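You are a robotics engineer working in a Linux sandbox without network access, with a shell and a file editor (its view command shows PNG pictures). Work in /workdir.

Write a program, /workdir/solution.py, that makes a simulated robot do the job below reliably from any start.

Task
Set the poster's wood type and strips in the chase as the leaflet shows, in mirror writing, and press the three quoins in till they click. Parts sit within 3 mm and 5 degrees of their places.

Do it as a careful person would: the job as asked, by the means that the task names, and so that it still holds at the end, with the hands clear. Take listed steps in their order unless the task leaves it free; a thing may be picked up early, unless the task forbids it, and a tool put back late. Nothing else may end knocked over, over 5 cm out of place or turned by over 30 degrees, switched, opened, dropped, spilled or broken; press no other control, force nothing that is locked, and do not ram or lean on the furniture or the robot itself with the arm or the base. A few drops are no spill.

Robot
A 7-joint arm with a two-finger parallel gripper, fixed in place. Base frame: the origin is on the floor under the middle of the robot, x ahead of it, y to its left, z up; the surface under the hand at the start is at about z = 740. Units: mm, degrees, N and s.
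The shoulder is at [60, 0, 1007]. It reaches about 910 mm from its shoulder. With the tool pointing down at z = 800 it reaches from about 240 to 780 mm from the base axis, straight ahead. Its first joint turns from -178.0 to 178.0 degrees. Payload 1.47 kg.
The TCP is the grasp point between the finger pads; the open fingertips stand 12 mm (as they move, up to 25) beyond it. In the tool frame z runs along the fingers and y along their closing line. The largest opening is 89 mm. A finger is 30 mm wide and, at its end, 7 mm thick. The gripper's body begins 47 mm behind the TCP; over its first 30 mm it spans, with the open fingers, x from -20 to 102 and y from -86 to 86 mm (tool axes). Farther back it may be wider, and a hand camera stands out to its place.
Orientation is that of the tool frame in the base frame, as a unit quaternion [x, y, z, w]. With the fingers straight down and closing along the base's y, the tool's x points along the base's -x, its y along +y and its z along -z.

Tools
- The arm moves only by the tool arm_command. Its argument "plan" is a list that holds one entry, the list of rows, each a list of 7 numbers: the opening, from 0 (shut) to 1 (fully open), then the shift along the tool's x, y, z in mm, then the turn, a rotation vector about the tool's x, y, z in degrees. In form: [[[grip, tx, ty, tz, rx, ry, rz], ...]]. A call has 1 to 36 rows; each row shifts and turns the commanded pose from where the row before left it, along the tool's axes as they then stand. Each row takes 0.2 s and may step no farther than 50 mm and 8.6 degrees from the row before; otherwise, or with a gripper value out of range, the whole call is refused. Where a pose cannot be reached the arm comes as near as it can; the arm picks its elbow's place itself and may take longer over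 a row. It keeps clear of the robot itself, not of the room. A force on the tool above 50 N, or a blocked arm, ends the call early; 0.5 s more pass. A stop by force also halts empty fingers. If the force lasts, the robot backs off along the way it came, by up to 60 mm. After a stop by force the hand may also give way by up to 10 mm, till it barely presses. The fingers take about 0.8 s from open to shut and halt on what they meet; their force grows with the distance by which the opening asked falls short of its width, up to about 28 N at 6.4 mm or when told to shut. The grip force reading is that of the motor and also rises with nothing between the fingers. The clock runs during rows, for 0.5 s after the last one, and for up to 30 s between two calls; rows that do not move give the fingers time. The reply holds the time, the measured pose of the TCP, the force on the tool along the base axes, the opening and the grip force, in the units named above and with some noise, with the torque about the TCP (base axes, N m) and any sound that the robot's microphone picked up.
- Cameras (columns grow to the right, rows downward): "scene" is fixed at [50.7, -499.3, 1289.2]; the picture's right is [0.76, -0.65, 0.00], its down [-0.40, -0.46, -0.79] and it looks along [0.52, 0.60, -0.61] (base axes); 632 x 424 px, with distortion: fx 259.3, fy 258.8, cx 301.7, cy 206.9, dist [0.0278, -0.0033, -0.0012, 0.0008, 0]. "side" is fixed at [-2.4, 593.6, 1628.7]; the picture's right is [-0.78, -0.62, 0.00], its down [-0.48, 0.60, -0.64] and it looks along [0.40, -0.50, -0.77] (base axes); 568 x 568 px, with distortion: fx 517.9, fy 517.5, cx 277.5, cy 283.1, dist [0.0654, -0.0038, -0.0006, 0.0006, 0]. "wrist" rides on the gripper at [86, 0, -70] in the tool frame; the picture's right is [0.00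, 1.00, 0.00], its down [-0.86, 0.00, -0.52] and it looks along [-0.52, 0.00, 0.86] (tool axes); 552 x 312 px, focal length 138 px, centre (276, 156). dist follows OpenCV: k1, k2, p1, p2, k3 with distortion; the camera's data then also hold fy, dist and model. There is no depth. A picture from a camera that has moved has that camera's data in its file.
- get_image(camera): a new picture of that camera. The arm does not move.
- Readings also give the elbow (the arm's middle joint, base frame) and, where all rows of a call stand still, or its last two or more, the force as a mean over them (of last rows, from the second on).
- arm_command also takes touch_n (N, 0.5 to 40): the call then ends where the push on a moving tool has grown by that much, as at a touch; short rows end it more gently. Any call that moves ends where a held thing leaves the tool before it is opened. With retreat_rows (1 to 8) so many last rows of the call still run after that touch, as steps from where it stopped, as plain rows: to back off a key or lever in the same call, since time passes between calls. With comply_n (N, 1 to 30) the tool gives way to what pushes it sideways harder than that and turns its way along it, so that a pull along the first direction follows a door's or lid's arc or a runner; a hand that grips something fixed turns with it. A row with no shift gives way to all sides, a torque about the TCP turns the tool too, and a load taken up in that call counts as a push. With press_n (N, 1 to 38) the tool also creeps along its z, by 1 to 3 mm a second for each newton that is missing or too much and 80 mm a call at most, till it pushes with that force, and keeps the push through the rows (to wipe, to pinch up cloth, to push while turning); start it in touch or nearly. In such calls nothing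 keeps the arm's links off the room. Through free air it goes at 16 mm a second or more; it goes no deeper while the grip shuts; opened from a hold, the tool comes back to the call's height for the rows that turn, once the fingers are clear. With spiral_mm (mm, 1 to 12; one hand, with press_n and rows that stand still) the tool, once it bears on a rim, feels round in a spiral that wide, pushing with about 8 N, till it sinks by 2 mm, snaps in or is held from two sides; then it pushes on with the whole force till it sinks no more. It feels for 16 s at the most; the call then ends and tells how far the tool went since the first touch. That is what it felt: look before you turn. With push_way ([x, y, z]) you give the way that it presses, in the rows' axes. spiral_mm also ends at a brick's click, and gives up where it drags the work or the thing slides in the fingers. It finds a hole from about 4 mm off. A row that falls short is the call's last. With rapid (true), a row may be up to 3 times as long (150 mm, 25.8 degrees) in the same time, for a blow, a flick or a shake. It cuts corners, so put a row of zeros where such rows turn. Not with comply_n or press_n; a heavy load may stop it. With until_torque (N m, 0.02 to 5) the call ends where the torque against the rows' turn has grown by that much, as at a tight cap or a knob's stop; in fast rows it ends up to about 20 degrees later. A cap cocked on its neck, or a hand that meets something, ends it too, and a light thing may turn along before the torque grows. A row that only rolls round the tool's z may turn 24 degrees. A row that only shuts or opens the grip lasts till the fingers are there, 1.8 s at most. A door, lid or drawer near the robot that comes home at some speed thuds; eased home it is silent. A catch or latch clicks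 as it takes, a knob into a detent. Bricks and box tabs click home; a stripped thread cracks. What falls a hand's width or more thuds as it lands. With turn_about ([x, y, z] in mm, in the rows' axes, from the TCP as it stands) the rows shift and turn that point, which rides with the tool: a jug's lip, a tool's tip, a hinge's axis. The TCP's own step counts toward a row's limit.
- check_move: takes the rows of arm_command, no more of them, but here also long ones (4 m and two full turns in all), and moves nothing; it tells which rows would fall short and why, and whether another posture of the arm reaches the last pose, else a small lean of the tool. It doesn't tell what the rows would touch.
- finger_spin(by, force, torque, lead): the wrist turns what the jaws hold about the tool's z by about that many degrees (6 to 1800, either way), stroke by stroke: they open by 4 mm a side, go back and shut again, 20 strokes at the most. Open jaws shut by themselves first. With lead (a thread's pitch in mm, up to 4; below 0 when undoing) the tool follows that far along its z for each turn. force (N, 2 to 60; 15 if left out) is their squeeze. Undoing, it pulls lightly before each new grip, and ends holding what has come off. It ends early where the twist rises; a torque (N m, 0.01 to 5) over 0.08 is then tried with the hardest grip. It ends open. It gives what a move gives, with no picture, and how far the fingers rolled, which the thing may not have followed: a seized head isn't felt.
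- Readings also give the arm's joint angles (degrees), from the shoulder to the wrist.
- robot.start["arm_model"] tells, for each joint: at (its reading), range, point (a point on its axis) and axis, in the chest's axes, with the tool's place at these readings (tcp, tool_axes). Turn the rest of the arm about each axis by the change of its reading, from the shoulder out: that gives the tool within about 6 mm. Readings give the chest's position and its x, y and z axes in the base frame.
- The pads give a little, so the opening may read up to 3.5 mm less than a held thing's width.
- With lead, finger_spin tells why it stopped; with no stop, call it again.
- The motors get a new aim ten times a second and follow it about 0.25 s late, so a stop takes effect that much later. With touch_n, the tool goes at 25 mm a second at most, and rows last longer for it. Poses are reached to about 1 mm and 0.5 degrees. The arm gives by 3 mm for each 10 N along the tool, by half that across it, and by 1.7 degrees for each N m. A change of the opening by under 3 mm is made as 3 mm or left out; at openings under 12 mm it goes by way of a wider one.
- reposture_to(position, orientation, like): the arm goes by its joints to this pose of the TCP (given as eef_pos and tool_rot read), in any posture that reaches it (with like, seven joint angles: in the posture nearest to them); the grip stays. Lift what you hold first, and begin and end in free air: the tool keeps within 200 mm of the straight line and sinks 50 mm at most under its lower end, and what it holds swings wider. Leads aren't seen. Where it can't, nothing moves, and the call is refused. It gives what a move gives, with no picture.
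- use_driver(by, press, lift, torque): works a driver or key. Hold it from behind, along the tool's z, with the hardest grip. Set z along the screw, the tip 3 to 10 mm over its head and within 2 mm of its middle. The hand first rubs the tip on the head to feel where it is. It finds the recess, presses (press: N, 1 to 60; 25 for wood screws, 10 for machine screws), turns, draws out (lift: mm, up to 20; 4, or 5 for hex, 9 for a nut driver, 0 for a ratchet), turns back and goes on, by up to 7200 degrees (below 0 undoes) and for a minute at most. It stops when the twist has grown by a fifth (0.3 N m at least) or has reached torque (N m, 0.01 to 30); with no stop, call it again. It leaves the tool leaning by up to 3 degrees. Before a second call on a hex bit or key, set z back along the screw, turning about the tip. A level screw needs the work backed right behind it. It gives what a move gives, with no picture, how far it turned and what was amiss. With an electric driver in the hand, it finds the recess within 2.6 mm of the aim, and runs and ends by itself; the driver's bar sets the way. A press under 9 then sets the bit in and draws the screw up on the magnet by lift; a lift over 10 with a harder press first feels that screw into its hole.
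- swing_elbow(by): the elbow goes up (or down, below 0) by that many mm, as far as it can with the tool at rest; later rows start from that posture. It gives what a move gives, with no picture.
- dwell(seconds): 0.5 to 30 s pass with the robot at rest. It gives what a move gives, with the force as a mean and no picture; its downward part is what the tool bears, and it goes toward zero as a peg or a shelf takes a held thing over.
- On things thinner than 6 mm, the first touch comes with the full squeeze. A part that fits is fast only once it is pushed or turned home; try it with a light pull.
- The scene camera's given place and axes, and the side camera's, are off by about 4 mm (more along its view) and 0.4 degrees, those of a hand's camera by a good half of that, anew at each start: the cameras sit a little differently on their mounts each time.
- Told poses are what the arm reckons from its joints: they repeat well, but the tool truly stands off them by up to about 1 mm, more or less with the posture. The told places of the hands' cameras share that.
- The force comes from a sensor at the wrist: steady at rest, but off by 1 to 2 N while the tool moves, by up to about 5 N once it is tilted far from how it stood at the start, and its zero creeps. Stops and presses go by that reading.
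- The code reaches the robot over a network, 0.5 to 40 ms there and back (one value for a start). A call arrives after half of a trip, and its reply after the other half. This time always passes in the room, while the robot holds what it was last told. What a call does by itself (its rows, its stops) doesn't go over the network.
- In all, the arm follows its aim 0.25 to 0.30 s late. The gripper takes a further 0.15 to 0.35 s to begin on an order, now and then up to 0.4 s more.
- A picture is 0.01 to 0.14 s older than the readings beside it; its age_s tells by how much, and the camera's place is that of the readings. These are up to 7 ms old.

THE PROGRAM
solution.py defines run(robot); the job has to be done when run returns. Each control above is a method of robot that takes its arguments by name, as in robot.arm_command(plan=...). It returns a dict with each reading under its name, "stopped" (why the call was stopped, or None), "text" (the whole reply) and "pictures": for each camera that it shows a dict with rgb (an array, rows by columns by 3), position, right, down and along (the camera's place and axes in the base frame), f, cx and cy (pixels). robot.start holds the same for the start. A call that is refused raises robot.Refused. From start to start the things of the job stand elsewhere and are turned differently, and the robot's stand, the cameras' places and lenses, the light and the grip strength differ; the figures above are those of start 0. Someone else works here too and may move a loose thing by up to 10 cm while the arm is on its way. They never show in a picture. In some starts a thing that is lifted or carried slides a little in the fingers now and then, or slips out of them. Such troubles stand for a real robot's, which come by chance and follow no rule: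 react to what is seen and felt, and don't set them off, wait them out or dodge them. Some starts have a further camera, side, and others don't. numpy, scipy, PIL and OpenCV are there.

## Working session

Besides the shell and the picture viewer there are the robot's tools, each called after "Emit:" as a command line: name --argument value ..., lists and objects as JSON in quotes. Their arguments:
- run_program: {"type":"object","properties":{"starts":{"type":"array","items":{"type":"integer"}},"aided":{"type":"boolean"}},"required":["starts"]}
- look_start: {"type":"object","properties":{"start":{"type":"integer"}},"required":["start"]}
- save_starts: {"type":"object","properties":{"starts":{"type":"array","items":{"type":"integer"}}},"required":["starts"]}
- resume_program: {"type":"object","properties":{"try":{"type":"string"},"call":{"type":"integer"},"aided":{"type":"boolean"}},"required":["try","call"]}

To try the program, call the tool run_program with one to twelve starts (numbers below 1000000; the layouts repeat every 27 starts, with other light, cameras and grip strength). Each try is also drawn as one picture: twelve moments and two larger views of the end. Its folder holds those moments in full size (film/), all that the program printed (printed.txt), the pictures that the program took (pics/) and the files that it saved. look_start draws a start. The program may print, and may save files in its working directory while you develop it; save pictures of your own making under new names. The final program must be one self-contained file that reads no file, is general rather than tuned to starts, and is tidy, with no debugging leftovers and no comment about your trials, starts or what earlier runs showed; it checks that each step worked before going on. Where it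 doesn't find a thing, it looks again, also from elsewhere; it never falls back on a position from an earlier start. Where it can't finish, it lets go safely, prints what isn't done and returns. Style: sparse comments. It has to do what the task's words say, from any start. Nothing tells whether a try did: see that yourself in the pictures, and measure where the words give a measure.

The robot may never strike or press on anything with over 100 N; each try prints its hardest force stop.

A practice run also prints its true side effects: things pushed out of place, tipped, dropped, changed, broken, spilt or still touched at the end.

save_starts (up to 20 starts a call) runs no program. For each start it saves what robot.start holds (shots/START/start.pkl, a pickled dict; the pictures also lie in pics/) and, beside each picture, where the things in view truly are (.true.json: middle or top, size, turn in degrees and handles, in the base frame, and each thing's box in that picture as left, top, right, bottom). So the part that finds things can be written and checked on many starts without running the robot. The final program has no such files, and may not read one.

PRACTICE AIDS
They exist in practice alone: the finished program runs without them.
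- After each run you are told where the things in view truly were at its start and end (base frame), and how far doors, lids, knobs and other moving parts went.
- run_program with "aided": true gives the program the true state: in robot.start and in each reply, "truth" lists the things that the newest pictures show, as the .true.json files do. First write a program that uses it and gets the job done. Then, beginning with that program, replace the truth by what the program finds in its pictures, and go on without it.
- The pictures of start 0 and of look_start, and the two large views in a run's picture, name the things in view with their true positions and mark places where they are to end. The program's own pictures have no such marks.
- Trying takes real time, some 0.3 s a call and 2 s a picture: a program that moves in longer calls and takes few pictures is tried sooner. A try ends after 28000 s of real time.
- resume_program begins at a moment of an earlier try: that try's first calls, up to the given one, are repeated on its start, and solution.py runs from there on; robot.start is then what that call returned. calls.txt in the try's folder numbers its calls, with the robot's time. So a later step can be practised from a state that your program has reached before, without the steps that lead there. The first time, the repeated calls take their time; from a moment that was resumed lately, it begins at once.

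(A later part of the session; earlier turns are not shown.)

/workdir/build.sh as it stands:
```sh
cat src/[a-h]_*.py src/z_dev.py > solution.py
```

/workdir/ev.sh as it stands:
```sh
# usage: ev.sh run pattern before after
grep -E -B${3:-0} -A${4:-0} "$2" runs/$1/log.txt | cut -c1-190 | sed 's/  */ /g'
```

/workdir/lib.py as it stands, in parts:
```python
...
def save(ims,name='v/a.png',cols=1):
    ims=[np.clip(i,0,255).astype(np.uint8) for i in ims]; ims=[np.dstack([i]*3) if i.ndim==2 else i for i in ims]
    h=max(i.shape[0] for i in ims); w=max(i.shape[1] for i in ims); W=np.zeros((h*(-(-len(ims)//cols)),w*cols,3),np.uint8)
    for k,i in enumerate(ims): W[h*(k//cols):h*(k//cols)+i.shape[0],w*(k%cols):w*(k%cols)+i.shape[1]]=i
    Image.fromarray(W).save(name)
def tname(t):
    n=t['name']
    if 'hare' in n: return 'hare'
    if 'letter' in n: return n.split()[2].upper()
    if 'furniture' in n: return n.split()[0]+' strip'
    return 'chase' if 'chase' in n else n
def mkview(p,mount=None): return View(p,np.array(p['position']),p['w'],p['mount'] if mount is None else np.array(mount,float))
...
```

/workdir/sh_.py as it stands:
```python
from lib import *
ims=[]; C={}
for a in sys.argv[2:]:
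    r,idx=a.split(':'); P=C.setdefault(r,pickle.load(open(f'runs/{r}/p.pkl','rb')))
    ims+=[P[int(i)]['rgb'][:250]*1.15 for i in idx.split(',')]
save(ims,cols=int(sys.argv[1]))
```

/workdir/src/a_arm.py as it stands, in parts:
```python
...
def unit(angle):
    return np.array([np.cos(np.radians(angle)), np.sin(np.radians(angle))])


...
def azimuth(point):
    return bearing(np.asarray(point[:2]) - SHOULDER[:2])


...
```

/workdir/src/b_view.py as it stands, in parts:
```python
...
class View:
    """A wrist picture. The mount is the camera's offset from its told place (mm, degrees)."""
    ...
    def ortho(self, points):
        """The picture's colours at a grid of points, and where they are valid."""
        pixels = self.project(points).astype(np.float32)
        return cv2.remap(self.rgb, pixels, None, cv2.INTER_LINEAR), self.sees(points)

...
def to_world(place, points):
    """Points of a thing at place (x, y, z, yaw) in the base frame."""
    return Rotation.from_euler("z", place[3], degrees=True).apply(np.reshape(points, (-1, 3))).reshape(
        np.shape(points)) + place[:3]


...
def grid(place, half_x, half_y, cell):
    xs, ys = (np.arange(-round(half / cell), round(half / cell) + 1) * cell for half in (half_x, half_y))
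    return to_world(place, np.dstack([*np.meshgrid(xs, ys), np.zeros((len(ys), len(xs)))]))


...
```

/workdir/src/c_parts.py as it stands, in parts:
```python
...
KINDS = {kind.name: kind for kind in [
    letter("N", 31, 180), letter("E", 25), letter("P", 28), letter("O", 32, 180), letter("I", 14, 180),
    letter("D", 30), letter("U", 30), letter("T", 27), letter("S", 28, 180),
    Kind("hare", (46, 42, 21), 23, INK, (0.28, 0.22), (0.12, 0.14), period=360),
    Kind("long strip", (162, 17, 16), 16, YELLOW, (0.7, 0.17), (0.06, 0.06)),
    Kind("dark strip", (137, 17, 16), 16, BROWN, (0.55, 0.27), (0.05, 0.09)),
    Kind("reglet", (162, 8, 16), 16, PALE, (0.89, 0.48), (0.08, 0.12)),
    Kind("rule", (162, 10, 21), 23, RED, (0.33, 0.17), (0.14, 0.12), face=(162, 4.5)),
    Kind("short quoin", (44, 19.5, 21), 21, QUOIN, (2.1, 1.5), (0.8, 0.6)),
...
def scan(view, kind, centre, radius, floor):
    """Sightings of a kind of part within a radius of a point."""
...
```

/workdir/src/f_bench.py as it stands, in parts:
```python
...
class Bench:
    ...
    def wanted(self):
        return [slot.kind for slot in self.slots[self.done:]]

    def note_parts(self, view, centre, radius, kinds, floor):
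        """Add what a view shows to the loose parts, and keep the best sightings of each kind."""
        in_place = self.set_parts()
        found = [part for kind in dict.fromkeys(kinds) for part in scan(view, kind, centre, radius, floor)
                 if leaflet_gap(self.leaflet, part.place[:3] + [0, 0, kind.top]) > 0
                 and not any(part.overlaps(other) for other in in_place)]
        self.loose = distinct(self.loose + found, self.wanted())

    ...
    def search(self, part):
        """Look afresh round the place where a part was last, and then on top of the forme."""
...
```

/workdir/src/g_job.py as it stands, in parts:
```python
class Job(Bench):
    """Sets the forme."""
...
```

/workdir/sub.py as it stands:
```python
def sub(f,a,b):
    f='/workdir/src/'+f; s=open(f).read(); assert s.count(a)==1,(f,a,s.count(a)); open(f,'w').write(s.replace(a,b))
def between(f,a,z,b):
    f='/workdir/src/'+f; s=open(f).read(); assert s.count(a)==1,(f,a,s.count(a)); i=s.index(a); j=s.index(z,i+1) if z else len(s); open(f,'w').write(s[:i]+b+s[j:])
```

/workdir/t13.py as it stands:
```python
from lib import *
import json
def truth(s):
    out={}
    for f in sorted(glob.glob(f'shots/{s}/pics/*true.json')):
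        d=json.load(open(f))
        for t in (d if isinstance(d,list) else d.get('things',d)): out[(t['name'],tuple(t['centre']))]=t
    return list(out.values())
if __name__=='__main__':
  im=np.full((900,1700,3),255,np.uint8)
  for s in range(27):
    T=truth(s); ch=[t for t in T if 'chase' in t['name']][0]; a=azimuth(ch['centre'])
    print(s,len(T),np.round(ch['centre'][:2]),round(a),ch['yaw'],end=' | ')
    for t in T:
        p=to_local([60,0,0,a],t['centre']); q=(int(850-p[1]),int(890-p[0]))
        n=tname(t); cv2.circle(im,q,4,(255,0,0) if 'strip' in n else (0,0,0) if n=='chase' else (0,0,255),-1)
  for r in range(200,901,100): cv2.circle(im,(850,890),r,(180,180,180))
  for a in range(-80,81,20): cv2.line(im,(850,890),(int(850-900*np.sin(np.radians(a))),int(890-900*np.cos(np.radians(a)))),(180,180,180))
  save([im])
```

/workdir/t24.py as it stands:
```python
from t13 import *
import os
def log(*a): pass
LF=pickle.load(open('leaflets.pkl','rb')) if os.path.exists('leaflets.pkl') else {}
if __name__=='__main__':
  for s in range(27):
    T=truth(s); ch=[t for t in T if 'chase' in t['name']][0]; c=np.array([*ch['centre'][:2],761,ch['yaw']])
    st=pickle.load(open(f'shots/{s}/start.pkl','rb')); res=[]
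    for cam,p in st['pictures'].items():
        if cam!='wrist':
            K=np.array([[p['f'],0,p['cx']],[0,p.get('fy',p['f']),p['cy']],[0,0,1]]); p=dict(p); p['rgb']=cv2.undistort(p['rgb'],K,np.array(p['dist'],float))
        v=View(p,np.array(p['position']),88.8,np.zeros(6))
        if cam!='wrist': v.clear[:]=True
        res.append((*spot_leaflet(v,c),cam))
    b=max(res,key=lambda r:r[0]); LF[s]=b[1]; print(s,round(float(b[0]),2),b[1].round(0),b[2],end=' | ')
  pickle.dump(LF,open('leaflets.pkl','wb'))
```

```bash
cd /workdir && ls runs/009_start109 runs/014_start1 shots/5/pics; cat > t32.py <<'EOF'
from t24 import *
import re
def tint(v,k,pl):
    c=[]
    for spots in (k.inside,k.outside):
        rgb,seen=v.ortho(to_world(pl,spots)[None]); c.append(np.median(rgb[0],0)+1)
        if seen.mean()<.95: return None
    m=c[1] if k.is_type and k.name!='hare' else c[0]
    return m[1:]/m[0]
rows=[]
for r in sorted(glob.glob('runs/00[89]*')+glob.glob('runs/01[345]*')):
    f=glob.glob(r+'/*.pkl'); P=pickle.load(open(f[0],'rb')); s=int(r.split('start')[1])%27
    if isinstance(P,dict): print(r,P.keys()); continue
    acc={}; paper=[]
    for p in P[:14]:
        if not isinstance(p,dict) or 'rgb' not in p: continue
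        v=View(p,np.array(p['position']),p.get('w',88.8),np.zeros(6))
        g=grid([0,0,0,0],0,0,1)
        pts=np.array([[z*.58,y,z] for z in range(20,240,10) for y in range(-180,181,10)],float)
        rgb,seen=v.ortho(to_world(LF[s],pts)[None]); c=rgb[seen]
        if len(c)>200: c=c[c.min(1)>np.percentile(c.min(1),50)]; paper.append(np.median(c,0))
        if v.position[2]>1030 or v.position[2]<940: continue
        for n in ('N','hare','long strip','dark strip','reglet','rule','short quoin'):
            k=KINDS[n]
            for q in scan(v,k,v.position[:2],170,744)[:1]:
                if q.score>.7:
                    t=tint(v,k,q.place)
                    if t is not None: acc.setdefault(n,[]).append((q.score,*t))
    pp=np.median(paper,0)
    print(r[5:].ljust(13),pp.round(0),(pp[1:]/pp[0]).round(2),*[f"{n[:6]} {max(acc[n])[1]:.2f},{max(acc[n])[2]:.2f}" if n in acc else f"{n[:6]}    -     " for n in ('N','hare','long strip','dark strip','reglet','rule','short quoin')])
EOF
python t32.py 2>&1 | tail -30
```

```text
runs/009_start109:
calls.txt
d.pkl
film
film.png
pics
printed.txt
solution.py

runs/014_start1:
calls.txt
film
film.png
log.txt
p.pkl
pics
printed.txt
solution.py

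shots/5/pics:
000_scene.json
000_scene.png
000_scene.true.json
000_side.json
000_side.png
000_side.true.json
000_wrist.json
000_wrist.png
000_wrist.true.json
runs/008_start112 dict_keys(['pics', 'truth', 'log'])
runs/008_start114 dict_keys(['pics', 'truth', 'log'])
runs/008_start131 dict_keys(['pics', 'truth', 'log'])
runs/009_start109 dict_keys(['pics', 'truth', 'log'])
runs/009_start110 dict_keys(['pics', 'truth', 'log'])
runs/009_start113 dict_keys(['pics', 'truth', 'log'])
runs/009_start121 dict_keys(['pics', 'truth', 'log'])
runs/009_start122 dict_keys(['pics', 'truth', 'log'])
runs/009_start124 dict_keys(['pics', 'truth', 'log'])
runs/009_start126 dict_keys(['pics', 'truth', 'log'])
runs/009_start128 dict_keys(['pics', 'truth', 'log'])
runs/009_start130 dict_keys(['pics', 'truth', 'log'])
runs/009_start134 dict_keys(['pics', 'truth', 'log'])
013_start0    [178. 164. 143.] [0.93 0.81] N    -      hare 0.22,0.16 long s 0.65,0.16 dark s 0.52,0.23 reglet 0.81,0.45 rule 0.26,0.03 short  1.72,1.15
014_start1    [220. 209. 178.] [0.95 0.81] N 0.73,0.37 hare 0.29,0.21 long s 0.66,0.15 dark s 0.55,0.25 reglet 0.83,0.42 rule 0.41,0.12 short  1.73,1.12
014_start2    [203. 200. 181.] [0.98 0.89] N 0.76,0.39 hare    -      long s 0.71,0.16 dark s 0.56,0.25 reglet 0.86,0.48 rule 0.29,0.02 short  1.96,1.34
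014_start3    [234. 233. 208.] [1.   0.89] N    -      hare 0.24,0.16 long s 0.74,0.17 dark s 0.57,0.27 reglet 0.88,0.50 rule 0.47,0.17 short  1.86,1.27
014_start4    [170. 172. 155.] [1.01 0.91] N 0.77,0.40 hare 0.24,0.16 long s 0.72,0.18 dark s 0.60,0.26 reglet 0.88,0.50 rule 0.37,0.07 short  2.17,1.49
014_start5    [240. 221. 189.] [0.92 0.79] N 0.72,0.37 hare 0.27,0.18 long s 0.66,0.18 dark s 0.54,0.26 reglet 0.80,0.41 rule 0.44,0.18 short  1.72,1.17
014_start6    [206. 196. 166.] [0.95 0.81] N 0.74,0.38 hare 0.24,0.16 long s 0.68,0.16 dark s 0.53,0.22 reglet 0.84,0.44 rule 0.38,0.09 short  1.97,1.20
015_start2    [208. 204. 185.] [0.98 0.89] N 0.76,0.38 hare 0.21,0.16 long s 0.71,0.16 dark s 0.56,0.24 reglet 0.86,0.48 rule 0.28,0.01 short  1.98,1.36
015_start3    [223. 223. 201.] [1.  0.9] N    -      hare 0.24,0.16 long s 0.73,0.18 dark s 0.56,0.25 reglet 0.87,0.50 rule 0.47,0.14 short  1.95,1.34
015_start4    [172. 174. 157.] [1.01 0.91] N 0.77,0.40 hare 0.24,0.17 long s 0.72,0.18 dark s 0.59,0.26 reglet 0.88,0.50 rule 0.37,0.10 short  2.43,1.63
```

```bash
cd /workdir && sed -i 's/    if isinstance(P,dict): print(r,P.keys()); continue/    if isinstance(P,dict): P=P["pics"]\n    if "runs\/01" in r: continue/' t32.py && python - <<'EOF'
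import pickle
d=pickle.load(open('/workdir/runs/009_start109/d.pkl','rb')); p=d['pics']; print(type(p),len(p), type(p[0]), p[0].keys() if isinstance(p[0],dict) else [type(x) for x in p[0]])
EOF
python t32.py 2>&1 | tail -30
```

```text
<class 'list'> 12 <class 'dict'> dict_keys(['position', 'right', 'down', 'along', 'f', 'cx', 'cy', 'age_s', 'rgb', 'tag', 'eef', 'rot', 'w', 'j'])
008_start112  [243. 244. 216.] [1.   0.89] N 0.75,0.43 hare 0.28,0.20 long s 0.72,0.18 dark s    -      reglet 0.87,0.47 rule 0.34,0.12 short  1.78,1.23
008_start114  [182. 175. 155.] [0.96 0.85] N 0.75,0.40 hare 0.23,0.15 long s 0.69,0.17 dark s 0.55,0.23 reglet 0.85,0.47 rule 0.41,0.12 short  1.87,1.21
008_start131  [178. 169. 146.] [0.95 0.82] N 0.75,0.35 hare 0.24,0.14 long s 0.70,0.15 dark s 0.53,0.21 reglet 0.86,0.48 rule 0.45,0.15 short     -     
009_start109  [178. 173. 159.] [0.98 0.9 ] N 0.74,0.42 hare 0.30,0.22 long s 0.68,0.20 dark s 0.58,0.31 reglet 0.83,0.48 rule 0.37,0.18 short  1.69,1.23
009_start110  [176. 165. 133.] [0.94 0.76] N 0.74,0.34 hare 0.31,0.20 long s 0.70,0.15 dark s 0.56,0.28 reglet 0.84,0.44 rule    -      short  2.12,1.22
009_start113  [204. 203. 183.] [0.99 0.89] N 0.78,0.39 hare 0.24,0.17 long s 0.73,0.18 dark s 0.57,0.26 reglet 0.88,0.52 rule 0.45,0.19 short  2.22,1.50
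009_start121  [194. 191. 181.] [0.99 0.94] N    -      hare 0.31,0.25 long s 0.72,0.20 dark s 0.57,0.28 reglet 0.87,0.54 rule 0.51,0.26 short  1.92,1.39
009_start122  [231. 209. 174.] [0.9  0.75] N 0.68,0.33 hare 0.32,0.23 long s 0.66,0.15 dark s 0.52,0.22 reglet    -      rule 0.29,0.09 short  1.76,1.15
009_start124  [211. 202. 187.] [0.96 0.89] N 0.76,0.41 hare 0.24,0.17 long s 0.71,0.17 dark s 0.55,0.26 reglet 0.85,0.49 rule 0.27,0.12 short  1.88,1.33
009_start126  [172. 172. 157.] [1.   0.91] N 0.79,0.40 hare 0.33,0.23 long s 0.75,0.18 dark s 0.57,0.25 reglet 0.89,0.53 rule 0.48,0.18 short  2.14,1.48
009_start128  [232. 216. 183.] [0.93 0.79] N 0.71,0.35 hare 0.27,0.21 long s 0.66,0.15 dark s 0.54,0.23 reglet    -      rule 0.27,0.08 short     -     
009_start130  [209. 202. 183.] [0.96 0.87] N 0.78,0.42 hare 0.22,0.17 long s 0.74,0.18 dark s 0.54,0.25 reglet    -      rule 0.31,0.16 short     -     
009_start134  [183. 181. 168.] [0.99 0.91] N 0.74,0.37 hare 0.26,0.16 long s 0.70,0.17 dark s 0.57,0.27 reglet 0.86,0.48 rule    -      short  1.98,1.35
```

```bash
cd /workdir && python - <<'EOF'
from sub import *
sub('c_parts.py','(0.55, 0.27), (0.05, 0.09)','(0.56, 0.26), (0.06, 0.09)')
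sub('c_parts.py','(0.89, 0.48), (0.08, 0.12)','(0.87, 0.48), (0.08, 0.12)')
sub('c_parts.py','(0.33, 0.17), (0.14, 0.12)','(0.37, 0.14), (0.16, 0.15)')
EOF
sh build.sh && python -c "import solution" && cat > t33.py <<'EOF'
# survey assignment replayed on the pictures of earlier runs
from t24 import *
import re
class R: start=pickle.load(open('shots/0/start.pkl','rb'))
for run in sys.argv[1:]:
    P=pickle.load(open(f'runs/{run}/p.pkl','rb')); L=open(f'runs/{run}/log.txt').read(); s=int(run.split('start')[1])%27
    m=re.search(r'\[(\d+)\|\d+\] survey (\d+)',L); e,n=int(m.group(1)),int(m.group(2))
    j=Job(R); j.chase=P[e]['chase']; j.leaflet=LF[s]
    for p in P[e-n:e]:
        v=mkview(p); j.note_parts(v,v.position[:2]+(4*p['pose'][4]-45)*unit(azimuth(v.position)),240,j.wanted(),744)
    T=truth(s)
    print(run,len(j.loose),*[f"{p.kind.name[:7]}:{p.score:.2f}"+(lambda d:'' if d<8 else f'({d:.0f})')(min([np.linalg.norm(np.array(t['centre'][:2])-p.place[:2]) for t in T if tname(t)==p.kind.name],default=0)) for p in j.loose])
EOF
python t33.py 015_start2 015_start3 015_start4
```

```text
015_start2 20 rule:0.98 dark st:0.96 O:0.96 dark st:0.95 long st:0.95 long st:0.95 short q:0.93 long qu:0.93 short q:0.93 U:0.91 reglet:0.91 T:0.91 P:0.91 E:0.90 D:0.89 hare:0.88 S:0.88 N:0.85 O:0.83 I:0.91
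015_start3 20 long st:0.96 dark st:0.96 long st:0.95 dark st:0.94 reglet:0.93 short q:0.93 S:0.91 long qu:0.91 T:0.90 hare:0.90 E:0.90 P:0.90 rule:0.89 D:0.89 U:0.88 N:0.86 O:0.84 O:0.84 I:0.89 short q:0.55
015_start4 20 short q:0.98 long qu:0.97 long st:0.96 short q:0.96 O:0.94 reglet:0.93 rule:0.92 P:0.91 D:0.91 dark st:0.91 dark st:0.90 U:0.90 long st:0.89 O:0.89 E:0.89 N:0.89 hare:0.88 S:0.88 T:0.85 I:0.92
```

```bash
cd /workdir && sh ev.sh 015_start3 "survey|\] (short|long) quoin" 0 0; cat >> t33.py <<'EOF'
    for q in j.loose:
        if q.score<.75:
            print(q.kind.name,q.place); ims=[]
            for p in P[e-n:e]:
                v=mkview(p); im,ok=v.ortho(grid(q.place+[0,0,21,0],100,70,.7)); ims.append(im*(0.4+0.6*ok[...,None]))
            save(ims,cols=4)
EOF
python t33.py 015_start3 | tail -1
```

```text
[14|34] survey 7 missing [] N:0.74 short quoin:0.58
--
[88|454] short quoin [ 329.9 -219.5 743.7 90. ]
--
[92|470] short quoin [353.4 -57.2 743.7 90. ]
--
[96|486] long quoin [ 329.7 -296.4 743.7 86.9]
short quoin [353.83 -56.97 744.    90.  ]
```

View /workdir/v/a.png

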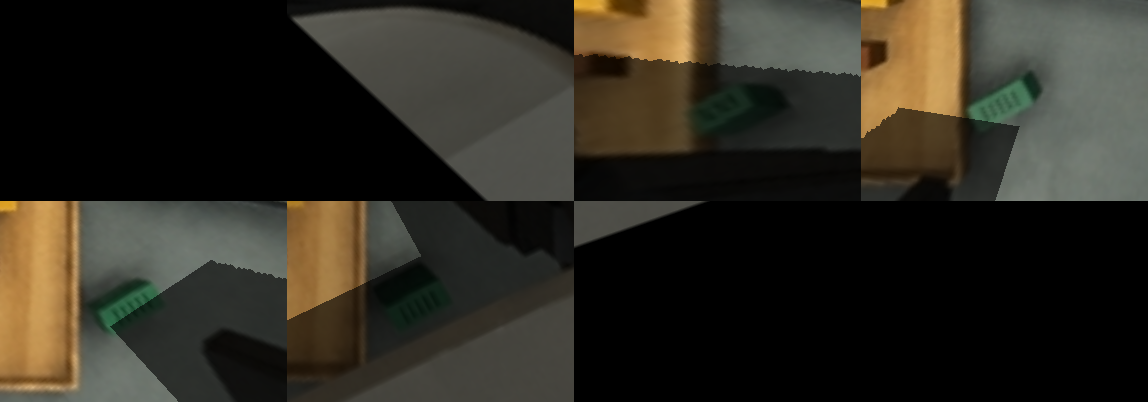

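Emit:
run_program --starts '[29,33,35,31,34,36]' --aided true

```text
start 29: the program ran to its end; ended at 665 s after 432 calls; force stops 0; side effects: none; picture: runs/017_start29/film.png
truly, at the start (base frame, mm): poster chase middle [567.0, 123.0, 750.0], turned 70.0 degrees; poster letter o block middle [761.0, 380.0, 752.0], turned -167.0 degrees; poster letter p block middle [468.0, 415.0, 756.0], turned -86.0 degrees; poster letter e block middle [468.0, 340.0, 756.0], turned 89.0 degrees; poster letter n block middle [394.0, 490.0, 756.0], turned -94.0 degrees; hare cut block middle [534.0, 497.0, 756.0], turned -36.0 degrees; poster letter s block middle [468.0, 490.0, 756.0], turned -88.0 degrees; poster letter t block middle [393.0, 389.0, 756.0], turned 26.0 degrees; poster letter u block middle [542.0, 415.0, 756.0], turned -93.0 degrees; poster letter d block middle [555.0, 328.0, 756.0], turned -119.0 degrees; poster letter i block middle [394.0, 340.0, 756.0], turned -91.0 degrees; poster letter o block middle [620.0, 440.0, 756.0], turned -91.0 degrees; long furniture strip middle [729.0, -256.0, 748.0], turned -68.0 degrees; long furniture strip middle [458.0, -185.0, 752.0], turned -88.0 degrees; dark furniture strip middle [584.0, -183.0, 752.0], turned -90.0 degrees; dark furniture strip middle [410.0, -186.0, 752.0], turned -90.0 degrees
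truly, at the end (base frame, mm): poster chase middle [567.0, 123.0, 750.0], turned 70.0 degrees; poster letter o block middle [550.0, 49.0, 757.0], turned 70.0 degrees; poster letter p block middle [537.0, 160.0, 757.0], turned 70.0 degrees; poster letter e block middle [528.0, 135.0, 757.0], turned 70.0 degrees; poster letter n block middle [518.0, 108.0, 757.0], turned -110.0 degrees; hare cut block middle [505.0, 72.0, 757.0], turned 70.0 degrees; poster letter s block middle [595.0, 173.0, 757.0], turned -110.0 degrees; poster letter t block middle [585.0, 146.0, 757.0], turned 70.0 degrees; poster letter u block middle [576.0, 119.0, 757.0], turned 70.0 degrees; poster letter d block middle [565.0, 91.0, 757.0], turned 70.0 degrees; poster letter i block middle [558.0, 70.0, 757.0], turned -110.0 degrees; poster letter o block middle [548.0, 189.0, 757.0], turned -110.0 degrees; long furniture strip middle [729.0, -256.0, 748.0], turned -68.0 degrees; long furniture strip middle [498.0, 139.0, 753.0], turned 70.0 degrees; dark furniture strip middle [524.0, 32.0, 753.0], turned -20.0 degrees; dark furniture strip middle [410.0, -186.0, 752.0], turned -90.0 degrees
stopped: the arm was stopped on its way; not set: long strip; not set: dark strip; not set: short quoin; not set: short quoin; not set: long quoin; not clicked in: short quoin; not clicked in: short quoin; not clicked in: long quoin
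13 u v yaw tilt z min [-0.6 -1.1  0.   0.   0. ] max [ 2.2  0.1  0.   0.   0. ]
done 15 clicks 0 cpu 55 {'MISSED': 2, 'LOST': 2, 'SEARCH': 2, 'NEIGHBOUR': 1, 'SHORT': 4, 'HALTED': 3, 'FAIL': 1}

start 33: the program ran to its end; ended at 585 s after 360 calls; force stops 0; side effects: none; picture: runs/017_start33/film.png
truly, at the start (base frame, mm): poster chase middle [551.0, 113.0, 750.0], turned 164.0 degrees; poster letter o block middle [822.0, 394.0, 752.0], turned 28.0 degrees; poster letter p block middle [569.0, 407.0, 756.0], turned -1.0 degrees; poster letter e block middle [494.0, 367.0, 756.0], turned 115.0 degrees; poster letter n block middle [406.0, 563.0, 752.0], turned -87.0 degrees; hare cut block middle [606.0, 512.0, 756.0], turned 100.0 degrees; poster letter s block middle [506.0, 475.0, 756.0], turned 145.0 degrees; poster letter t block middle [419.0, 397.0, 756.0], turned 158.0 degrees; poster letter u block middle [617.0, 417.0, 756.0], turned 91.0 degrees; poster letter d block middle [421.0, 332.0, 756.0], turned 166.0 degrees; poster letter i block middle [438.0, 460.0, 756.0], turned 77.0 degrees; poster letter o block middle [655.0, 326.0, 756.0], turned -19.0 degrees; long furniture strip middle [860.0, -203.0, 748.0], turned -65.0 degrees; long furniture strip middle [508.0, -215.0, 752.0], turned -98.0 degrees; dark furniture strip middle [633.0, -183.0, 752.0], turned -91.0 degrees; dark furniture strip middle [459.0, -184.0, 752.0], turned -91.0 degrees
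truly, at the end (base frame, mm): poster chase middle [551.0, 113.0, 750.0], turned 164.0 degrees; poster letter o block middle [822.0, 394.0, 752.0], turned 28.0 degrees; poster letter p block middle [517.0, 83.0, 757.0], turned 164.0 degrees; poster letter e block middle [542.0, 74.0, 757.0], turned 164.0 degrees; poster letter n block middle [569.0, 67.0, 757.0], turned 164.0 degrees; hare cut block middle [606.0, 57.0, 757.0], turned 164.0 degrees; poster letter s block middle [506.0, 475.0, 756.0], turned 145.0 degrees; poster letter t block middle [419.0, 397.0, 756.0], turned 158.0 degrees; poster letter u block middle [617.0, 417.0, 756.0], turned 91.0 degrees; poster letter d block middle [421.0, 332.0, 756.0], turned 166.0 degrees; poster letter i block middle [438.0, 460.0, 756.0], turned 77.0 degrees; poster letter o block middle [487.0, 91.0, 757.0], turned -16.0 degrees; long furniture strip middle [860.0, -203.0, 748.0], turned -65.0 degrees; long furniture strip middle [540.0, 44.0, 753.0], turned -16.0 degrees; dark furniture strip middle [633.0, -183.0, 752.0], turned -91.0 degrees; dark furniture strip middle [644.0, 77.0, 753.0], turned 74.0 degrees
stopped: the reglet could not be set; not set: reglet; not set: O; not set: I; not set: D; not set: U; not set: T; not set: S; not set: rule; not set: long strip; not set: dark strip; not set: short quoin; not set: short quoin; not set: long quoin; not clicked in: short quoin; not clicked in: short quoin; not clicked in: long quoin
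7 u v yaw tilt z min [ 0.1 -2.6  0.1  0.   0. ] max [ 2.2 -0.9  0.1  0.   0. ]
done 7 clicks 0 cpu 150 {'STOP': 1, 'SLIP': 1, 'LOST': 12, 'SEARCH': 12, 'SURVEY': 3, 'FAIL': 1}

start 35: the program ran to its end; ended at 822 s after 541 calls; force stops 0; side effects: none; picture: runs/017_start35/film.png
truly, at the start (base frame, mm): poster chase middle [479.0, 89.0, 750.0], turned -92.0 degrees; poster letter o block middle [582.0, 264.0, 756.0], turned 176.0 degrees; poster letter p block middle [582.0, 463.0, 756.0], turned -137.0 degrees; poster letter e block middle [390.0, 321.0, 756.0], turned -87.0 degrees; poster letter n block middle [320.0, 438.0, 756.0], turned -166.0 degrees; hare cut block middle [492.0, 440.0, 756.0], turned -93.0 degrees; poster letter s block middle [418.0, 440.0, 756.0], turned -88.0 degrees; poster letter t block middle [388.0, 373.0, 756.0], turned 44.0 degrees; poster letter u block middle [492.0, 365.0, 756.0], turned -93.0 degrees; poster letter d block middle [513.0, 305.0, 756.0], turned 145.0 degrees; poster letter i block middle [317.0, 277.0, 756.0], turned -96.0 degrees; poster letter o block middle [719.0, 367.0, 752.0], turned 86.0 degrees; long furniture strip middle [602.0, -242.0, 752.0], turned -89.0 degrees; long furniture strip middle [428.0, -242.0, 752.0], turned -89.0 degrees; dark furniture strip middle [554.0, -242.0, 752.0], turned -91.0 degrees; dark furniture strip middle [380.0, -242.0, 752.0], turned -91.0 degrees
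truly, at the end (base frame, mm): poster chase middle [479.0, 89.0, 750.0], turned -92.0 degrees; poster letter o block middle [518.0, 33.0, 757.0], turned -92.0 degrees; poster letter p block middle [519.0, 63.0, 757.0], turned -92.0 degrees; poster letter e block middle [520.0, 90.0, 757.0], turned -92.0 degrees; poster letter n block middle [521.0, 118.0, 757.0], turned -92.0 degrees; hare cut block middle [523.0, 156.0, 757.0], turned -92.0 degrees; poster letter s block middle [468.0, 33.0, 757.0], turned -92.0 degrees; poster letter t block middle [469.0, 62.0, 757.0], turned -92.0 degrees; poster letter u block middle [470.0, 90.0, 757.0], turned -92.0 degrees; poster letter d block middle [471.0, 120.0, 757.0], turned -92.0 degrees; poster letter i block middle [472.0, 142.0, 757.0], turned -92.0 degrees; poster letter o block middle [473.0, 165.0, 757.0], turned 88.0 degrees; long furniture strip middle [550.0, 97.0, 753.0], turned 88.0 degrees; long furniture strip middle [430.0, 101.0, 753.0], turned 88.0 degrees; dark furniture strip middle [493.0, 189.0, 753.0], turned -2.0 degrees; dark furniture strip middle [486.0, 8.0, 753.0], turned -2.0 degrees
The forme is set and the three quoins have clicked.
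15 u v yaw tilt z min [-0.3 -0.8  0.3  0.   0. ] max [ 2.   0.4  0.3  0.   0. ]
done 20 clicks 3 cpu 83 {'SURVEY': 1, 'NUDGE': 1}

start 31: the program ran to its end; ended at 785 s after 533 calls; force stops 0; side effects: none; picture: runs/017_start31/film.png
truly, at the start (base frame, mm): poster chase middle [370.0, 408.0, 750.0], turned -35.0 degrees; poster letter o block middle [217.0, 738.0, 756.0], turned -18.0 degrees; poster letter p block middle [144.0, 594.0, 756.0], turned -40.0 degrees; poster letter e block middle [203.0, 528.0, 756.0], turned 1.0 degrees; poster letter n block middle [58.0, 577.0, 756.0], turned -142.0 degrees; hare cut block middle [115.0, 704.0, 756.0], turned 26.0 degrees; poster letter s block middle [64.0, 639.0, 756.0], turned 57.0 degrees; poster letter t block middle [4.0, 601.0, 756.0], turned -57.0 degrees; poster letter u block middle [194.0, 648.0, 756.0], turned -46.0 degrees; poster letter d block middle [235.0, 624.0, 756.0], turned 131.0 degrees; poster letter i block middle [121.0, 464.0, 756.0], turned 51.0 degrees; poster letter o block middle [311.0, 640.0, 756.0], turned -176.0 degrees; long furniture strip middle [802.0, 367.0, 748.0], turned 115.0 degrees; long furniture strip middle [566.0, 159.0, 752.0], turned -48.0 degrees; dark furniture strip middle [661.0, 241.0, 752.0], turned -50.0 degrees; dark furniture strip middle [530.0, 127.0, 752.0], turned -50.0 degrees
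truly, at the end (base frame, mm): poster chase middle [370.0, 408.0, 750.0], turned -35.0 degrees; poster letter o block middle [303.0, 444.0, 757.0], turned -35.0 degrees; poster letter p block middle [413.0, 428.0, 757.0], turned -35.0 degrees; poster letter e block middle [392.0, 443.0, 757.0], turned -35.0 degrees; poster letter n block middle [368.0, 459.0, 757.0], turned -35.0 degrees; hare cut block middle [337.0, 481.0, 757.0], turned -35.0 degrees; poster letter s block middle [411.0, 369.0, 757.0], turned -35.0 degrees; poster letter t block middle [388.0, 385.0, 757.0], turned -35.0 degrees; poster letter u block middle [365.0, 401.0, 757.0], turned -35.0 degrees; poster letter d block middle [340.0, 418.0, 757.0], turned -35.0 degrees; poster letter i block middle [322.0, 430.0, 757.0], turned 145.0 degrees; poster letter o block middle [438.0, 410.0, 757.0], turned 145.0 degrees; long furniture strip middle [334.0, 373.0, 753.0], turned -35.0 degrees; long furniture strip middle [402.0, 472.0, 753.0], turned -35.0 degrees; dark furniture strip middle [293.0, 473.0, 753.0], turned 55.0 degrees; dark furniture strip middle [442.0, 370.0, 753.0], turned 56.0 degrees
The forme is set and the three quoins have clicked.
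15 u v yaw tilt z min [-0.4 -0.9 -0.2  0.   0. ] max [ 2.1  0.5  0.8  0.   0. ]
done 20 clicks 3 cpu 50 {'DRAWN': 1}

start 34: the program ran to its end; ended at 737 s after 449 calls; force stops 0; side effects: none; picture: runs/017_start34/film.png
truly, at the start (base frame, mm): poster chase middle [544.0, 15.0, 750.0], turned -167.0 degrees; poster letter o block middle [636.0, 362.0, 756.0], turned 121.0 degrees; poster letter p block middle [478.0, 326.0, 756.0], turned -87.0 degrees; poster letter e block middle [488.0, 255.0, 756.0], turned 12.0 degrees; poster letter n block middle [387.0, 410.0, 756.0], turned 42.0 degrees; hare cut block middle [553.0, 400.0, 756.0], turned -93.0 degrees; poster letter s block middle [452.0, 414.0, 756.0], turned -106.0 degrees; poster letter t block middle [384.0, 337.0, 756.0], turned -9.0 degrees; poster letter u block middle [552.0, 325.0, 756.0], turned -93.0 degrees; poster letter d block middle [556.0, 271.0, 756.0], turned -85.0 degrees; poster letter i block middle [384.0, 256.0, 756.0], turned -77.0 degrees; poster letter o block middle [644.0, 253.0, 756.0], turned -167.0 degrees; long furniture strip middle [651.0, -275.0, 752.0], turned -89.0 degrees; long furniture strip middle [477.0, -275.0, 752.0], turned -89.0 degrees; dark furniture strip middle [603.0, -275.0, 752.0], turned -91.0 degrees; dark furniture strip middle [429.0, -275.0, 752.0], turned -91.0 degrees
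truly, at the end (base frame, mm): poster chase middle [544.0, 15.0, 750.0], turned -167.0 degrees; poster letter o block middle [614.0, 41.0, 757.0], turned 13.0 degrees; poster letter p block middle [529.0, -30.0, 757.0], turned -167.0 degrees; poster letter e block middle [555.0, -24.0, 757.0], turned -167.0 degrees; poster letter n block middle [583.0, -18.0, 757.0], turned 13.0 degrees; hare cut block middle [620.0, -9.0, 757.0], turned -167.0 degrees; poster letter s block middle [452.0, 414.0, 756.0], turned -106.0 degrees; poster letter t block middle [384.0, 337.0, 756.0], turned -9.0 degrees; poster letter u block middle [552.0, 325.0, 756.0], turned -93.0 degrees; poster letter d block middle [556.0, 271.0, 756.0], turned -85.0 degrees; poster letter i block middle [384.0, 256.0, 756.0], turned -77.0 degrees; poster letter o block middle [500.0, -37.0, 757.0], turned -167.0 degrees; long furniture strip middle [651.0, -275.0, 752.0], turned -89.0 degrees; long furniture strip middle [569.0, -51.0, 753.0], turned 13.0 degrees; dark furniture strip middle [644.0, 28.0, 753.0], turned -77.0 degrees; dark furniture strip middle [429.0, -275.0, 752.0], turned -91.0 degrees
stopped: the I could not be set; not set: I; not set: D; not set: U; not set: T; not set: S; not set: rule; not set: long strip; not set: dark strip; not set: short quoin; not set: short quoin; not set: long quoin; not clicked in: short quoin; not clicked in: short quoin; not clicked in: long quoin
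8 u v yaw tilt z min [-0.2 -0.5 -0.1  0.   0. ] max [ 1.7  0.1 -0.1  0.   0. ]
done 9 clicks 0 cpu 185 {'NUDGE': 1, 'RIVAL': 11, 'SURVEY': 10, 'NOFEEL': 1, 'UNSEEN': 2, 'FAIL': 1}

start 36: the program ran to its end; ended at 1001 s after 446 calls; force stops 0; side effects: none; picture: runs/017_start36/film.png
truly, at the start (base frame, mm): poster chase middle [491.0, 20.0, 750.0], turned -27.0 degrees; poster letter o block middle [598.0, 391.0, 756.0], turned 169.0 degrees; poster letter p block middle [423.0, 325.0, 756.0], turned -92.0 degrees; poster letter e block middle [373.0, 227.0, 756.0], turned 173.0 degrees; poster letter n block middle [357.0, 407.0, 756.0], turned -100.0 degrees; hare cut block middle [505.0, 391.0, 756.0], turned -99.0 degrees; poster letter s block middle [431.0, 399.0, 756.0], turned -94.0 degrees; poster letter t block middle [321.0, 302.0, 756.0], turned 97.0 degrees; poster letter u block middle [492.0, 292.0, 756.0], turned -15.0 degrees; poster letter d block middle [511.0, 217.0, 756.0], turned -38.0 degrees; poster letter i block middle [299.0, 250.0, 756.0], turned -3.0 degrees; poster letter o block middle [590.0, 282.0, 756.0], turned 137.0 degrees; long furniture strip middle [602.0, -276.0, 752.0], turned -84.0 degrees; long furniture strip middle [429.0, -292.0, 752.0], turned -84.0 degrees; dark furniture strip middle [554.0, -280.0, 752.0], turned -86.0 degrees; dark furniture strip middle [381.0, -297.0, 752.0], turned -86.0 degrees
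truly, at the end (base frame, mm): poster chase middle [491.0, 21.0, 750.0], turned -27.0 degrees; poster letter o block middle [419.0, 45.0, 757.0], turned 154.0 degrees; poster letter p block middle [530.0, 46.0, 757.0], turned -27.0 degrees; poster letter e block middle [507.0, 58.0, 757.0], turned -27.0 degrees; poster letter n block middle [482.0, 71.0, 757.0], turned 153.0 degrees; hare cut block middle [447.0, 88.0, 757.0], turned -27.0 degrees; poster letter s block middle [431.0, 399.0, 756.0], turned -94.0 degrees; poster letter t block middle [321.0, 302.0, 756.0], turned 97.0 degrees; poster letter u block middle [492.0, 292.0, 756.0], turned -15.0 degrees; poster letter d block middle [511.0, 217.0, 756.0], turned -38.0 degrees; poster letter i block middle [299.0, 250.0, 756.0], turned -3.0 degrees; poster letter o block middle [558.0, 33.0, 757.0], turned 153.0 degrees; long furniture strip middle [514.0, 87.0, 753.0], turned -27.0 degrees; long furniture strip middle [429.0, -292.0, 752.0], turned -84.0 degrees; dark furniture strip middle [406.0, 74.0, 753.0], turned 63.0 degrees; dark furniture strip middle [381.0, -297.0, 752.0], turned -86.0 degrees
stopped: the I could not be set; not set: I; not set: D; not set: U; not set: T; not set: S; not set: rule; not set: long strip; not set: dark strip; not set: short quoin; not set: short quoin; not set: long quoin; not clicked in: short quoin; not clicked in: short quoin; not clicked in: long quoin
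8 u v yaw tilt z min [-0.5 -1.6 -0.5  0.   0. ] max [ 1.9 -0.2  0.5  0.   0. ]
done 9 clicks 0 cpu 461 {'SURVEY': 4, 'NUDGE': 2, 'LOST': 12, 'SEARCH': 12, 'TOUCHED': 3, 'RIVAL': 2, 'FAIL': 1}
```

```bash
cd /workdir; echo 29; sh ev.sh 017_start29 "MISSED|NEIGHBOUR|SHORT|HALTED" 1 0 | cut -c1-170; echo 33; sh ev.sh 017_start33 "STOP" 6 14 | cut -c1-260
```

```text
29
[36|149] grip 180 0.00 (0, 0) 10 w 0.00 [-0. -0.3 0.3 0. 0.2 -0. ]
[36|149] MISSED
--
[47|202] z rule 0.40 4 0.97
[47|202] NEIGHBOUR rule 14.49
--
[85|415] grip 0 32.40 (0, 0) 10 w 0.00 [-2.1 4.8 6.2 -0.1 -0.1 -0.2]
[85|415] MISSED
--
[88|425] seen [ 728. -257.3 739.4 112.2] 0.92 1.00 [ 0.7 -0. -4. -1.1]
[88|426] SHORT [-12.9 2.9 27.7 0.1 0.1 0.2] time_s: 657.1
--
chest axes: [[1.0, 0.0, 0.0], [0.0, 1.0, 0.0], [0.0, 0.0, 1.0]]
[88|426] HALTED None [ 715.1 -254.4 824.5 -67.7 0.1 0.2] [ 728. -257.3 796.8 -67.8 0. 0. ]
[88|428] SHORT [-13.7 0.9 19.1 0.1 0.3 -0.1] time_s: 660.1
--
chest axes: [[1.0, 0.0, 0.0], [0.0, 1.0, 0.0], [0.0, 0.0, 1.0]]
[88|428] HALTED None [ 714.3 -256.4 815.9 -67.7 0.3 -0.1] [ 728. -257.3 796.8 -67.8 0. 0. ]
[88|430] SHORT [-14. 0.6 20.3 -0.3 0.1 0.1] time_s: 663.2
--
chest axes: [[1.0, 0.0, 0.0], [0.0, 1.0, 0.0], [0.0, 0.0, 1.0]]
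[88|430] HALTED None [ 713.9 -257.4 819.4 -67.8 0. 0. ] [ 728. -257.3 796.8 -67.8 0. 0. ]
[88|431] SHORT [ 0.2 2.6 -11.9 0.2 0.2 0.3] time_s: 664.4
33
[43|197] feel [-0.5 -1.1 0.3 1.1] 2
[44|201] set O [ 0.4 -1.7 -0.4] 0.99
[44|201] reglet [ 588.5 -183.4 743.4 91.1]
[46|205] z reglet 0.10 4 1.00
[46|205] seen [ 589.1 -183.9 743.4 90.1] 0.86 1.00 [ 0.6 -0.5 0. -1. ]
[46|208] grip 180 0.00 (0, 0) 10 w 8.00 [ 0.4 -0.6 0.9 0.2 -0.2 0. ]
[46|210] STOP stopped in row 6: the held thing left the tool; the commanded pose is now the measured one 0.00
[46|210] SLIP 0.00 [573.3 -61. 819.4 -58.1 0. 0. ]
[46|210] LOST reglet
[48|215] SEARCH 2 [(array([ 579.2, -119.9, 743.4, 104.4]), np.float64(0.55))]
[48|215] reglet [ 579.2 -119.9 743.4 104.4]
[50|219] z reglet 64.80 4 0.57
[50|219] seen [ 601.4 -202.4 808.2 105.7] 0.52 0.57 [ 22.2 -82.6 64.8 1.3]
[50|219] LOST reglet
[51|222] SEARCH 1 [(array([ 577.4, -118.7, 743.4, 102.2]), np.float64(0.57))]
[51|222] reglet [ 577.4 -118.7 743.4 102.2]
[53|226] z reglet 64.50 4 0.59
[53|226] seen [ 598.2 -201.8 807.9 105.7] 0.52 0.59 [ 20.8 -83.1 64.5 3.4]
[53|226] LOST reglet
[54|229] SEARCH 1 [(array([ 577.4, -118.7, 743.4, 102.2]), np.float64(0.56))]
[54|229] reglet [ 577.4 -118.7 743.4 102.2]
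```

```bash
cd /workdir && echo 34; sh ev.sh 017_start34 "survey" 0 0;  grep -n "\] I \[" runs/017_start34/log.txt | head -1; grep -A14 -m1 "\] I \[" runs/017_start34/log.txt | cut -c1-170 | sed 's/  */ /g'; echo 36;  sh ev.sh 017_start36 "survey|SURVEY" 0 0; grep -A22 -m1 "\] I \[" runs/017_start36/log.txt | cut -c1-170 | sed 's/  */ /g'
```

```text
34
[14|33] survey 7 missing [] long quoin:0.79
81:[51|241] I [ 384.3  255.8  743.5   99. ]
[51|241] I [ 384.3 255.8 743.5 99. ]
[53|245] z T 0.70 4 0.65
[53|245] RIVAL T [ 376.2 254.1 743.5 103.3] 0.72 0.65 [-8. -1.6 0. 4.3]
[60|259] SURVEY 7 missing [] long quoin:0.79
[60|259] I [ 383.5 256.2 743.5 99. ]
[62|263] z T 1.00 4 0.64
[62|263] RIVAL T [ 376.4 254.3 743.5 103. ] 0.74 0.64 [-7.2 -1.9 0. 4. ]
[69|277] SURVEY 7 missing [] long quoin:0.79
[69|277] I [ 398.7 -150.2 743.5 90. ]
[71|281] z I -4.40 0 0.76
[71|281] seen [ 399.3 -146.5 739.5 90.4] 0.87 0.48 [ 0.6 3.7 -4. 0.4]
[71|284] grip 180 0.00 (0, 0) 10 w 43.90 [-0.4 -0. 0.1 -0.2 0.2 -0. ]
[72|287] hand [ 0.2 -0. ] -0.60 0.50 43.90
[72|290] NOFEEL
[72|293] feel [-1.5 -1. -0. 0.8] 2
36
[14|34] survey 7 missing ['N'] I:0.75
[25|56] SURVEY 11 missing [] I:0.76
--
[86|331] SURVEY 11 missing [] I:0.77
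--
[109|388] SURVEY 11 missing [] I:0.77
--
[132|445] SURVEY 11 missing [] I:0.78
[63|268] I [ 676.3 121.5 743.7 171. ]
[65|272] LOST I
[65|275] elbow 108 59
[66|276] SEARCH 1 [(array([ 677.6, 139.5, 743.7, 171. ]), np.float64(0.72))]
[66|276] I [ 677.6 139.5 743.7 171. ]
[68|280] z I 3.40 0 0.52
[68|280] seen [ 678.7 141.3 739.7 170.5] 0.76 0.43 [ 1.1 1.8 -4. -0.5]
[68|280] rest [ 322.3 117.2 743.7 150. ] 0.03
[68|282] TOUCHED 180 -2.80 (50, 8) 10 [-0. 0.1 13.1 -0. -0. 0. ]
[68|283] LOST I
[69|286] SEARCH 1 [(array([ 680. , 139.6, 743.7, 171. ]), np.float64(0.72))]
[69|286] I [ 680. 139.6 743.7 171. ]
[71|290] z long quoin 14.50 0 0.38
[71|290] RIVAL long quoin [ 671.7 127.5 754.2 82.4] 0.57 0.38 [ -8.2 -12.1 10.5 -88.6]
[71|290] LOST I
[71|293] elbow -103 -50
[72|294] SEARCH 1 [(array([ 677.4, 123.3, 743.7, 171. ]), np.float64(0.71))]
[72|294] I [ 677.4 123.3 743.7 171. ]
[74|298] z I -0.90 0 0.51
[74|298] seen [ 677.9 123.4 739.7 173. ] 0.76 0.50 [ 0.5 0.1 -4. 2. ]
[74|298] rest [ 322.3 117.2 743.7 150. ] 0.03
[74|300] TOUCHED 180 -2.80 (50, 8) 10 [-0. 0. 10.5 -0. 0. 0. ]
[74|301] LOST I
```

```bash
cd /workdir && python sh_.py 3 017_start33:45,46,47 017_start34:51,52,69 017_start36:63,66,67 017_start29:34,35,84
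```

```text
(no output)
```

View /workdir/v/a.png

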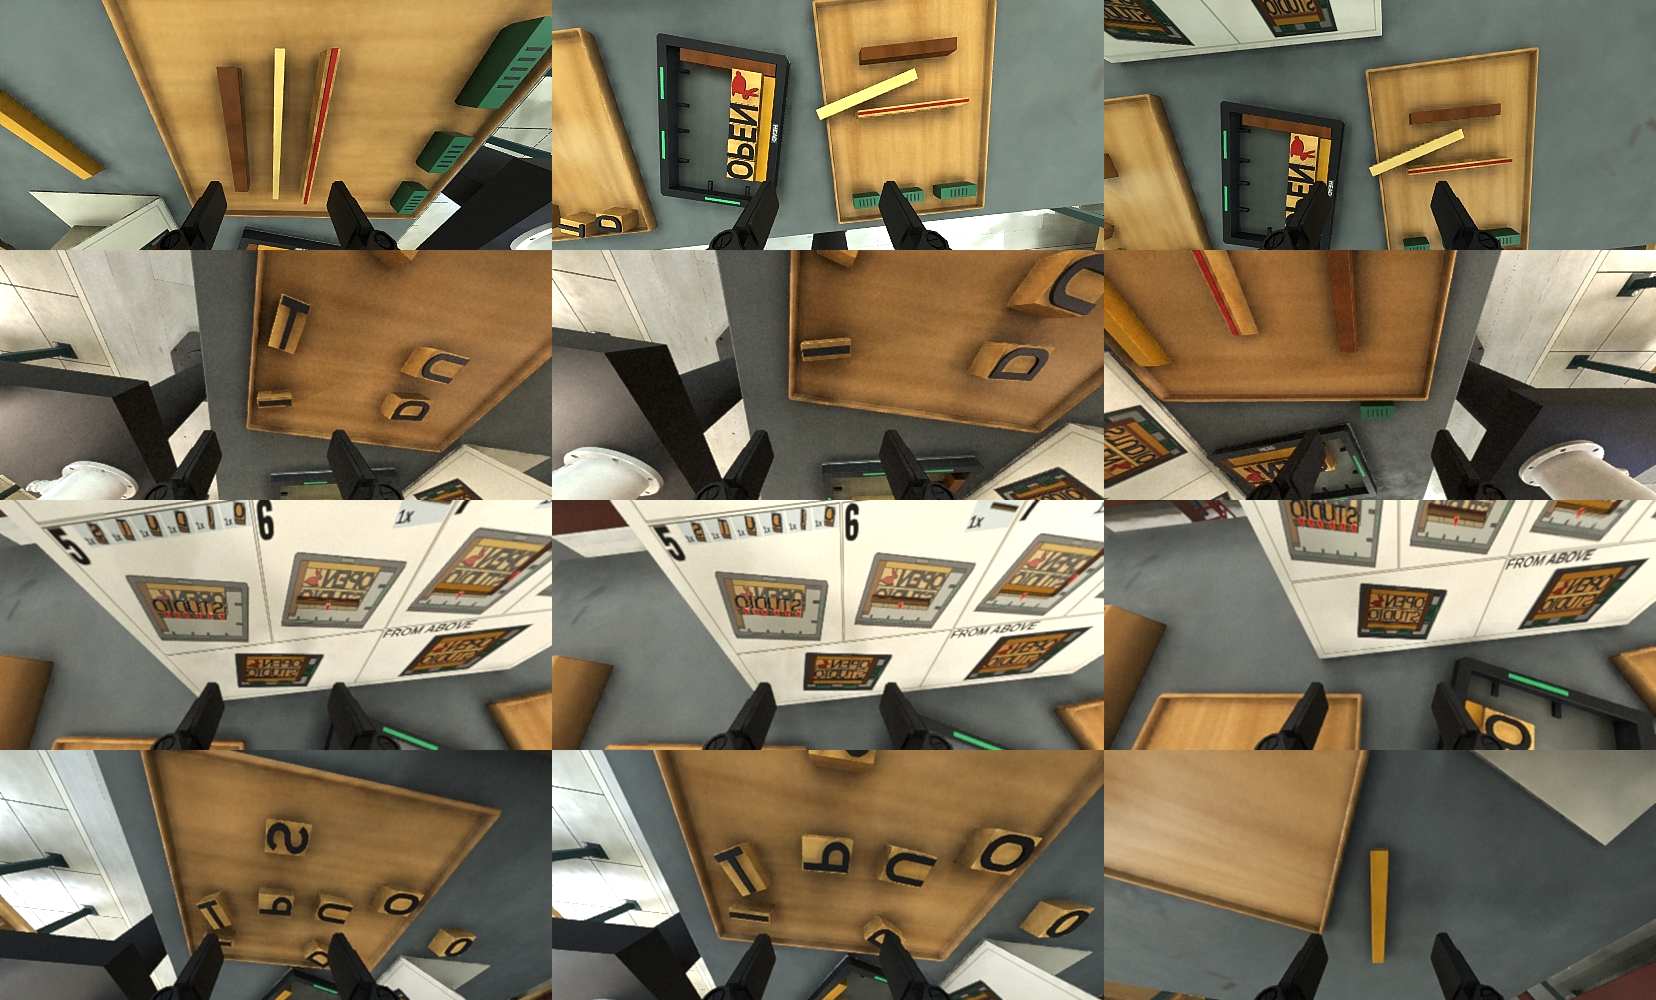

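```bash
cd /workdir && grep -A14 -m1 "SHORT" runs/017_start29/log.txt | cut -c1-250; sed -n '414,432p' runs/017_start29/calls.txt | cut -c1-110 | head -8; cat runs/01[57]*/log.txt | grep -E "\]   seen" | sed -E 's/.*\] ([0-9.]+) ([0-9.]+) \[.*/\1 \2/' | sort -k2 -n | awk '{printf "%s/%s ", $1,$2}' | cut -c1-700
```

```text
[88|426] SHORT [-12.9   2.9  27.7   0.1   0.1   0.2] time_s: 657.1
eef_pos: [715.1, -254.4, 824.5]
tool_rot: [0.831, -0.557, 0.002, -0.001]
wrist_force: [-0.5, 0.4, 0.2]
ft_torque: [-0.06, -0.09, 0.0]
gripper_width: 26.8
grasp_force: 0.0
joint angles: [-175.5, -82.5, 92.8, 46.9, 82.7, 92.9, 25.3]
elbow: [353.8, -29.1, 1043.2]
out of reach, approached as far as the arm can: row 5 (row 5: joint 1 at its end (1 is at the shoulder); short by 11.0 mm and 0.0 degrees)
joints allow a turn about the tool's z of: [150.0, -200.0]
chest position: [0.0, 0.1, 1007.1]
chest axes: [[1.0, 0.0, 0.0], [0.0, 1.0, 0.0], [0.0, 0.0, 1.0]]
[88|426]   HALTED None [ 715.1 -254.4  824.5  -67.7    0.1    0.2] [ 728.  -257.3  796.8  -67.8    0.     0. ]
[88|428] SHORT [-13.7   0.9  19.1   0.1   0.3  -0.1] time_s: 660.1
414 639.0 s arm_command
415 640.6 s arm_command
416 642.2 s arm_command
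417 643.0 s arm_command
418 644.0 s arm_command
419 648.6 s arm_command
420 650.4 s swing_elbow
421 650.5 s get_image
0.69/0.26 0.74/0.26 0.70/0.28 0.70/0.28 0.72/0.29 0.74/0.29 0.74/0.30 0.71/0.33 0.76/0.43 0.76/0.43 0.76/0.43 0.78/0.46 0.74/0.47 0.74/0.47 0.76/0.47 0.87/0.48 0.77/0.49 0.76/0.50 0.52/0.54 0.52/0.57 0.52/0.59 0.91/0.80 0.82/0.83 0.72/0.84 0.79/0.84 0.79/0.84 0.80/0.84 0.87/0.84 0.92/0.84 0.91/0.86 0.95/0.86 0.81/0.87 0.90/0.87 0.90/0.88 0.91/0.88 0.92/0.89 0.94/0.89 0.95/0.89 0.81/0.90 0.83/0.90 0.90/0.90 0.90/0.90 0.90/0.90 0.91/0.90 0.92/0.90 0.93/0.90 0.94/0.90 0.96/0.91 0.77/0.92 0.78/0.92 0.79/0.92 0.83/0.92 0.88/0.92 0.91/0.92 0.98/0.92 0.98/0.92 0.83/0.93 0.83/0.93 0.84/0.93 0.89/0.93 0.90/0.93 0.91/0.93 0.93/0.93 0.89/0.94 0.91/0.95 0.91/0.95 0.92/0.95 0.92/0.95 0.96/0.95 0.98/0.95 
```

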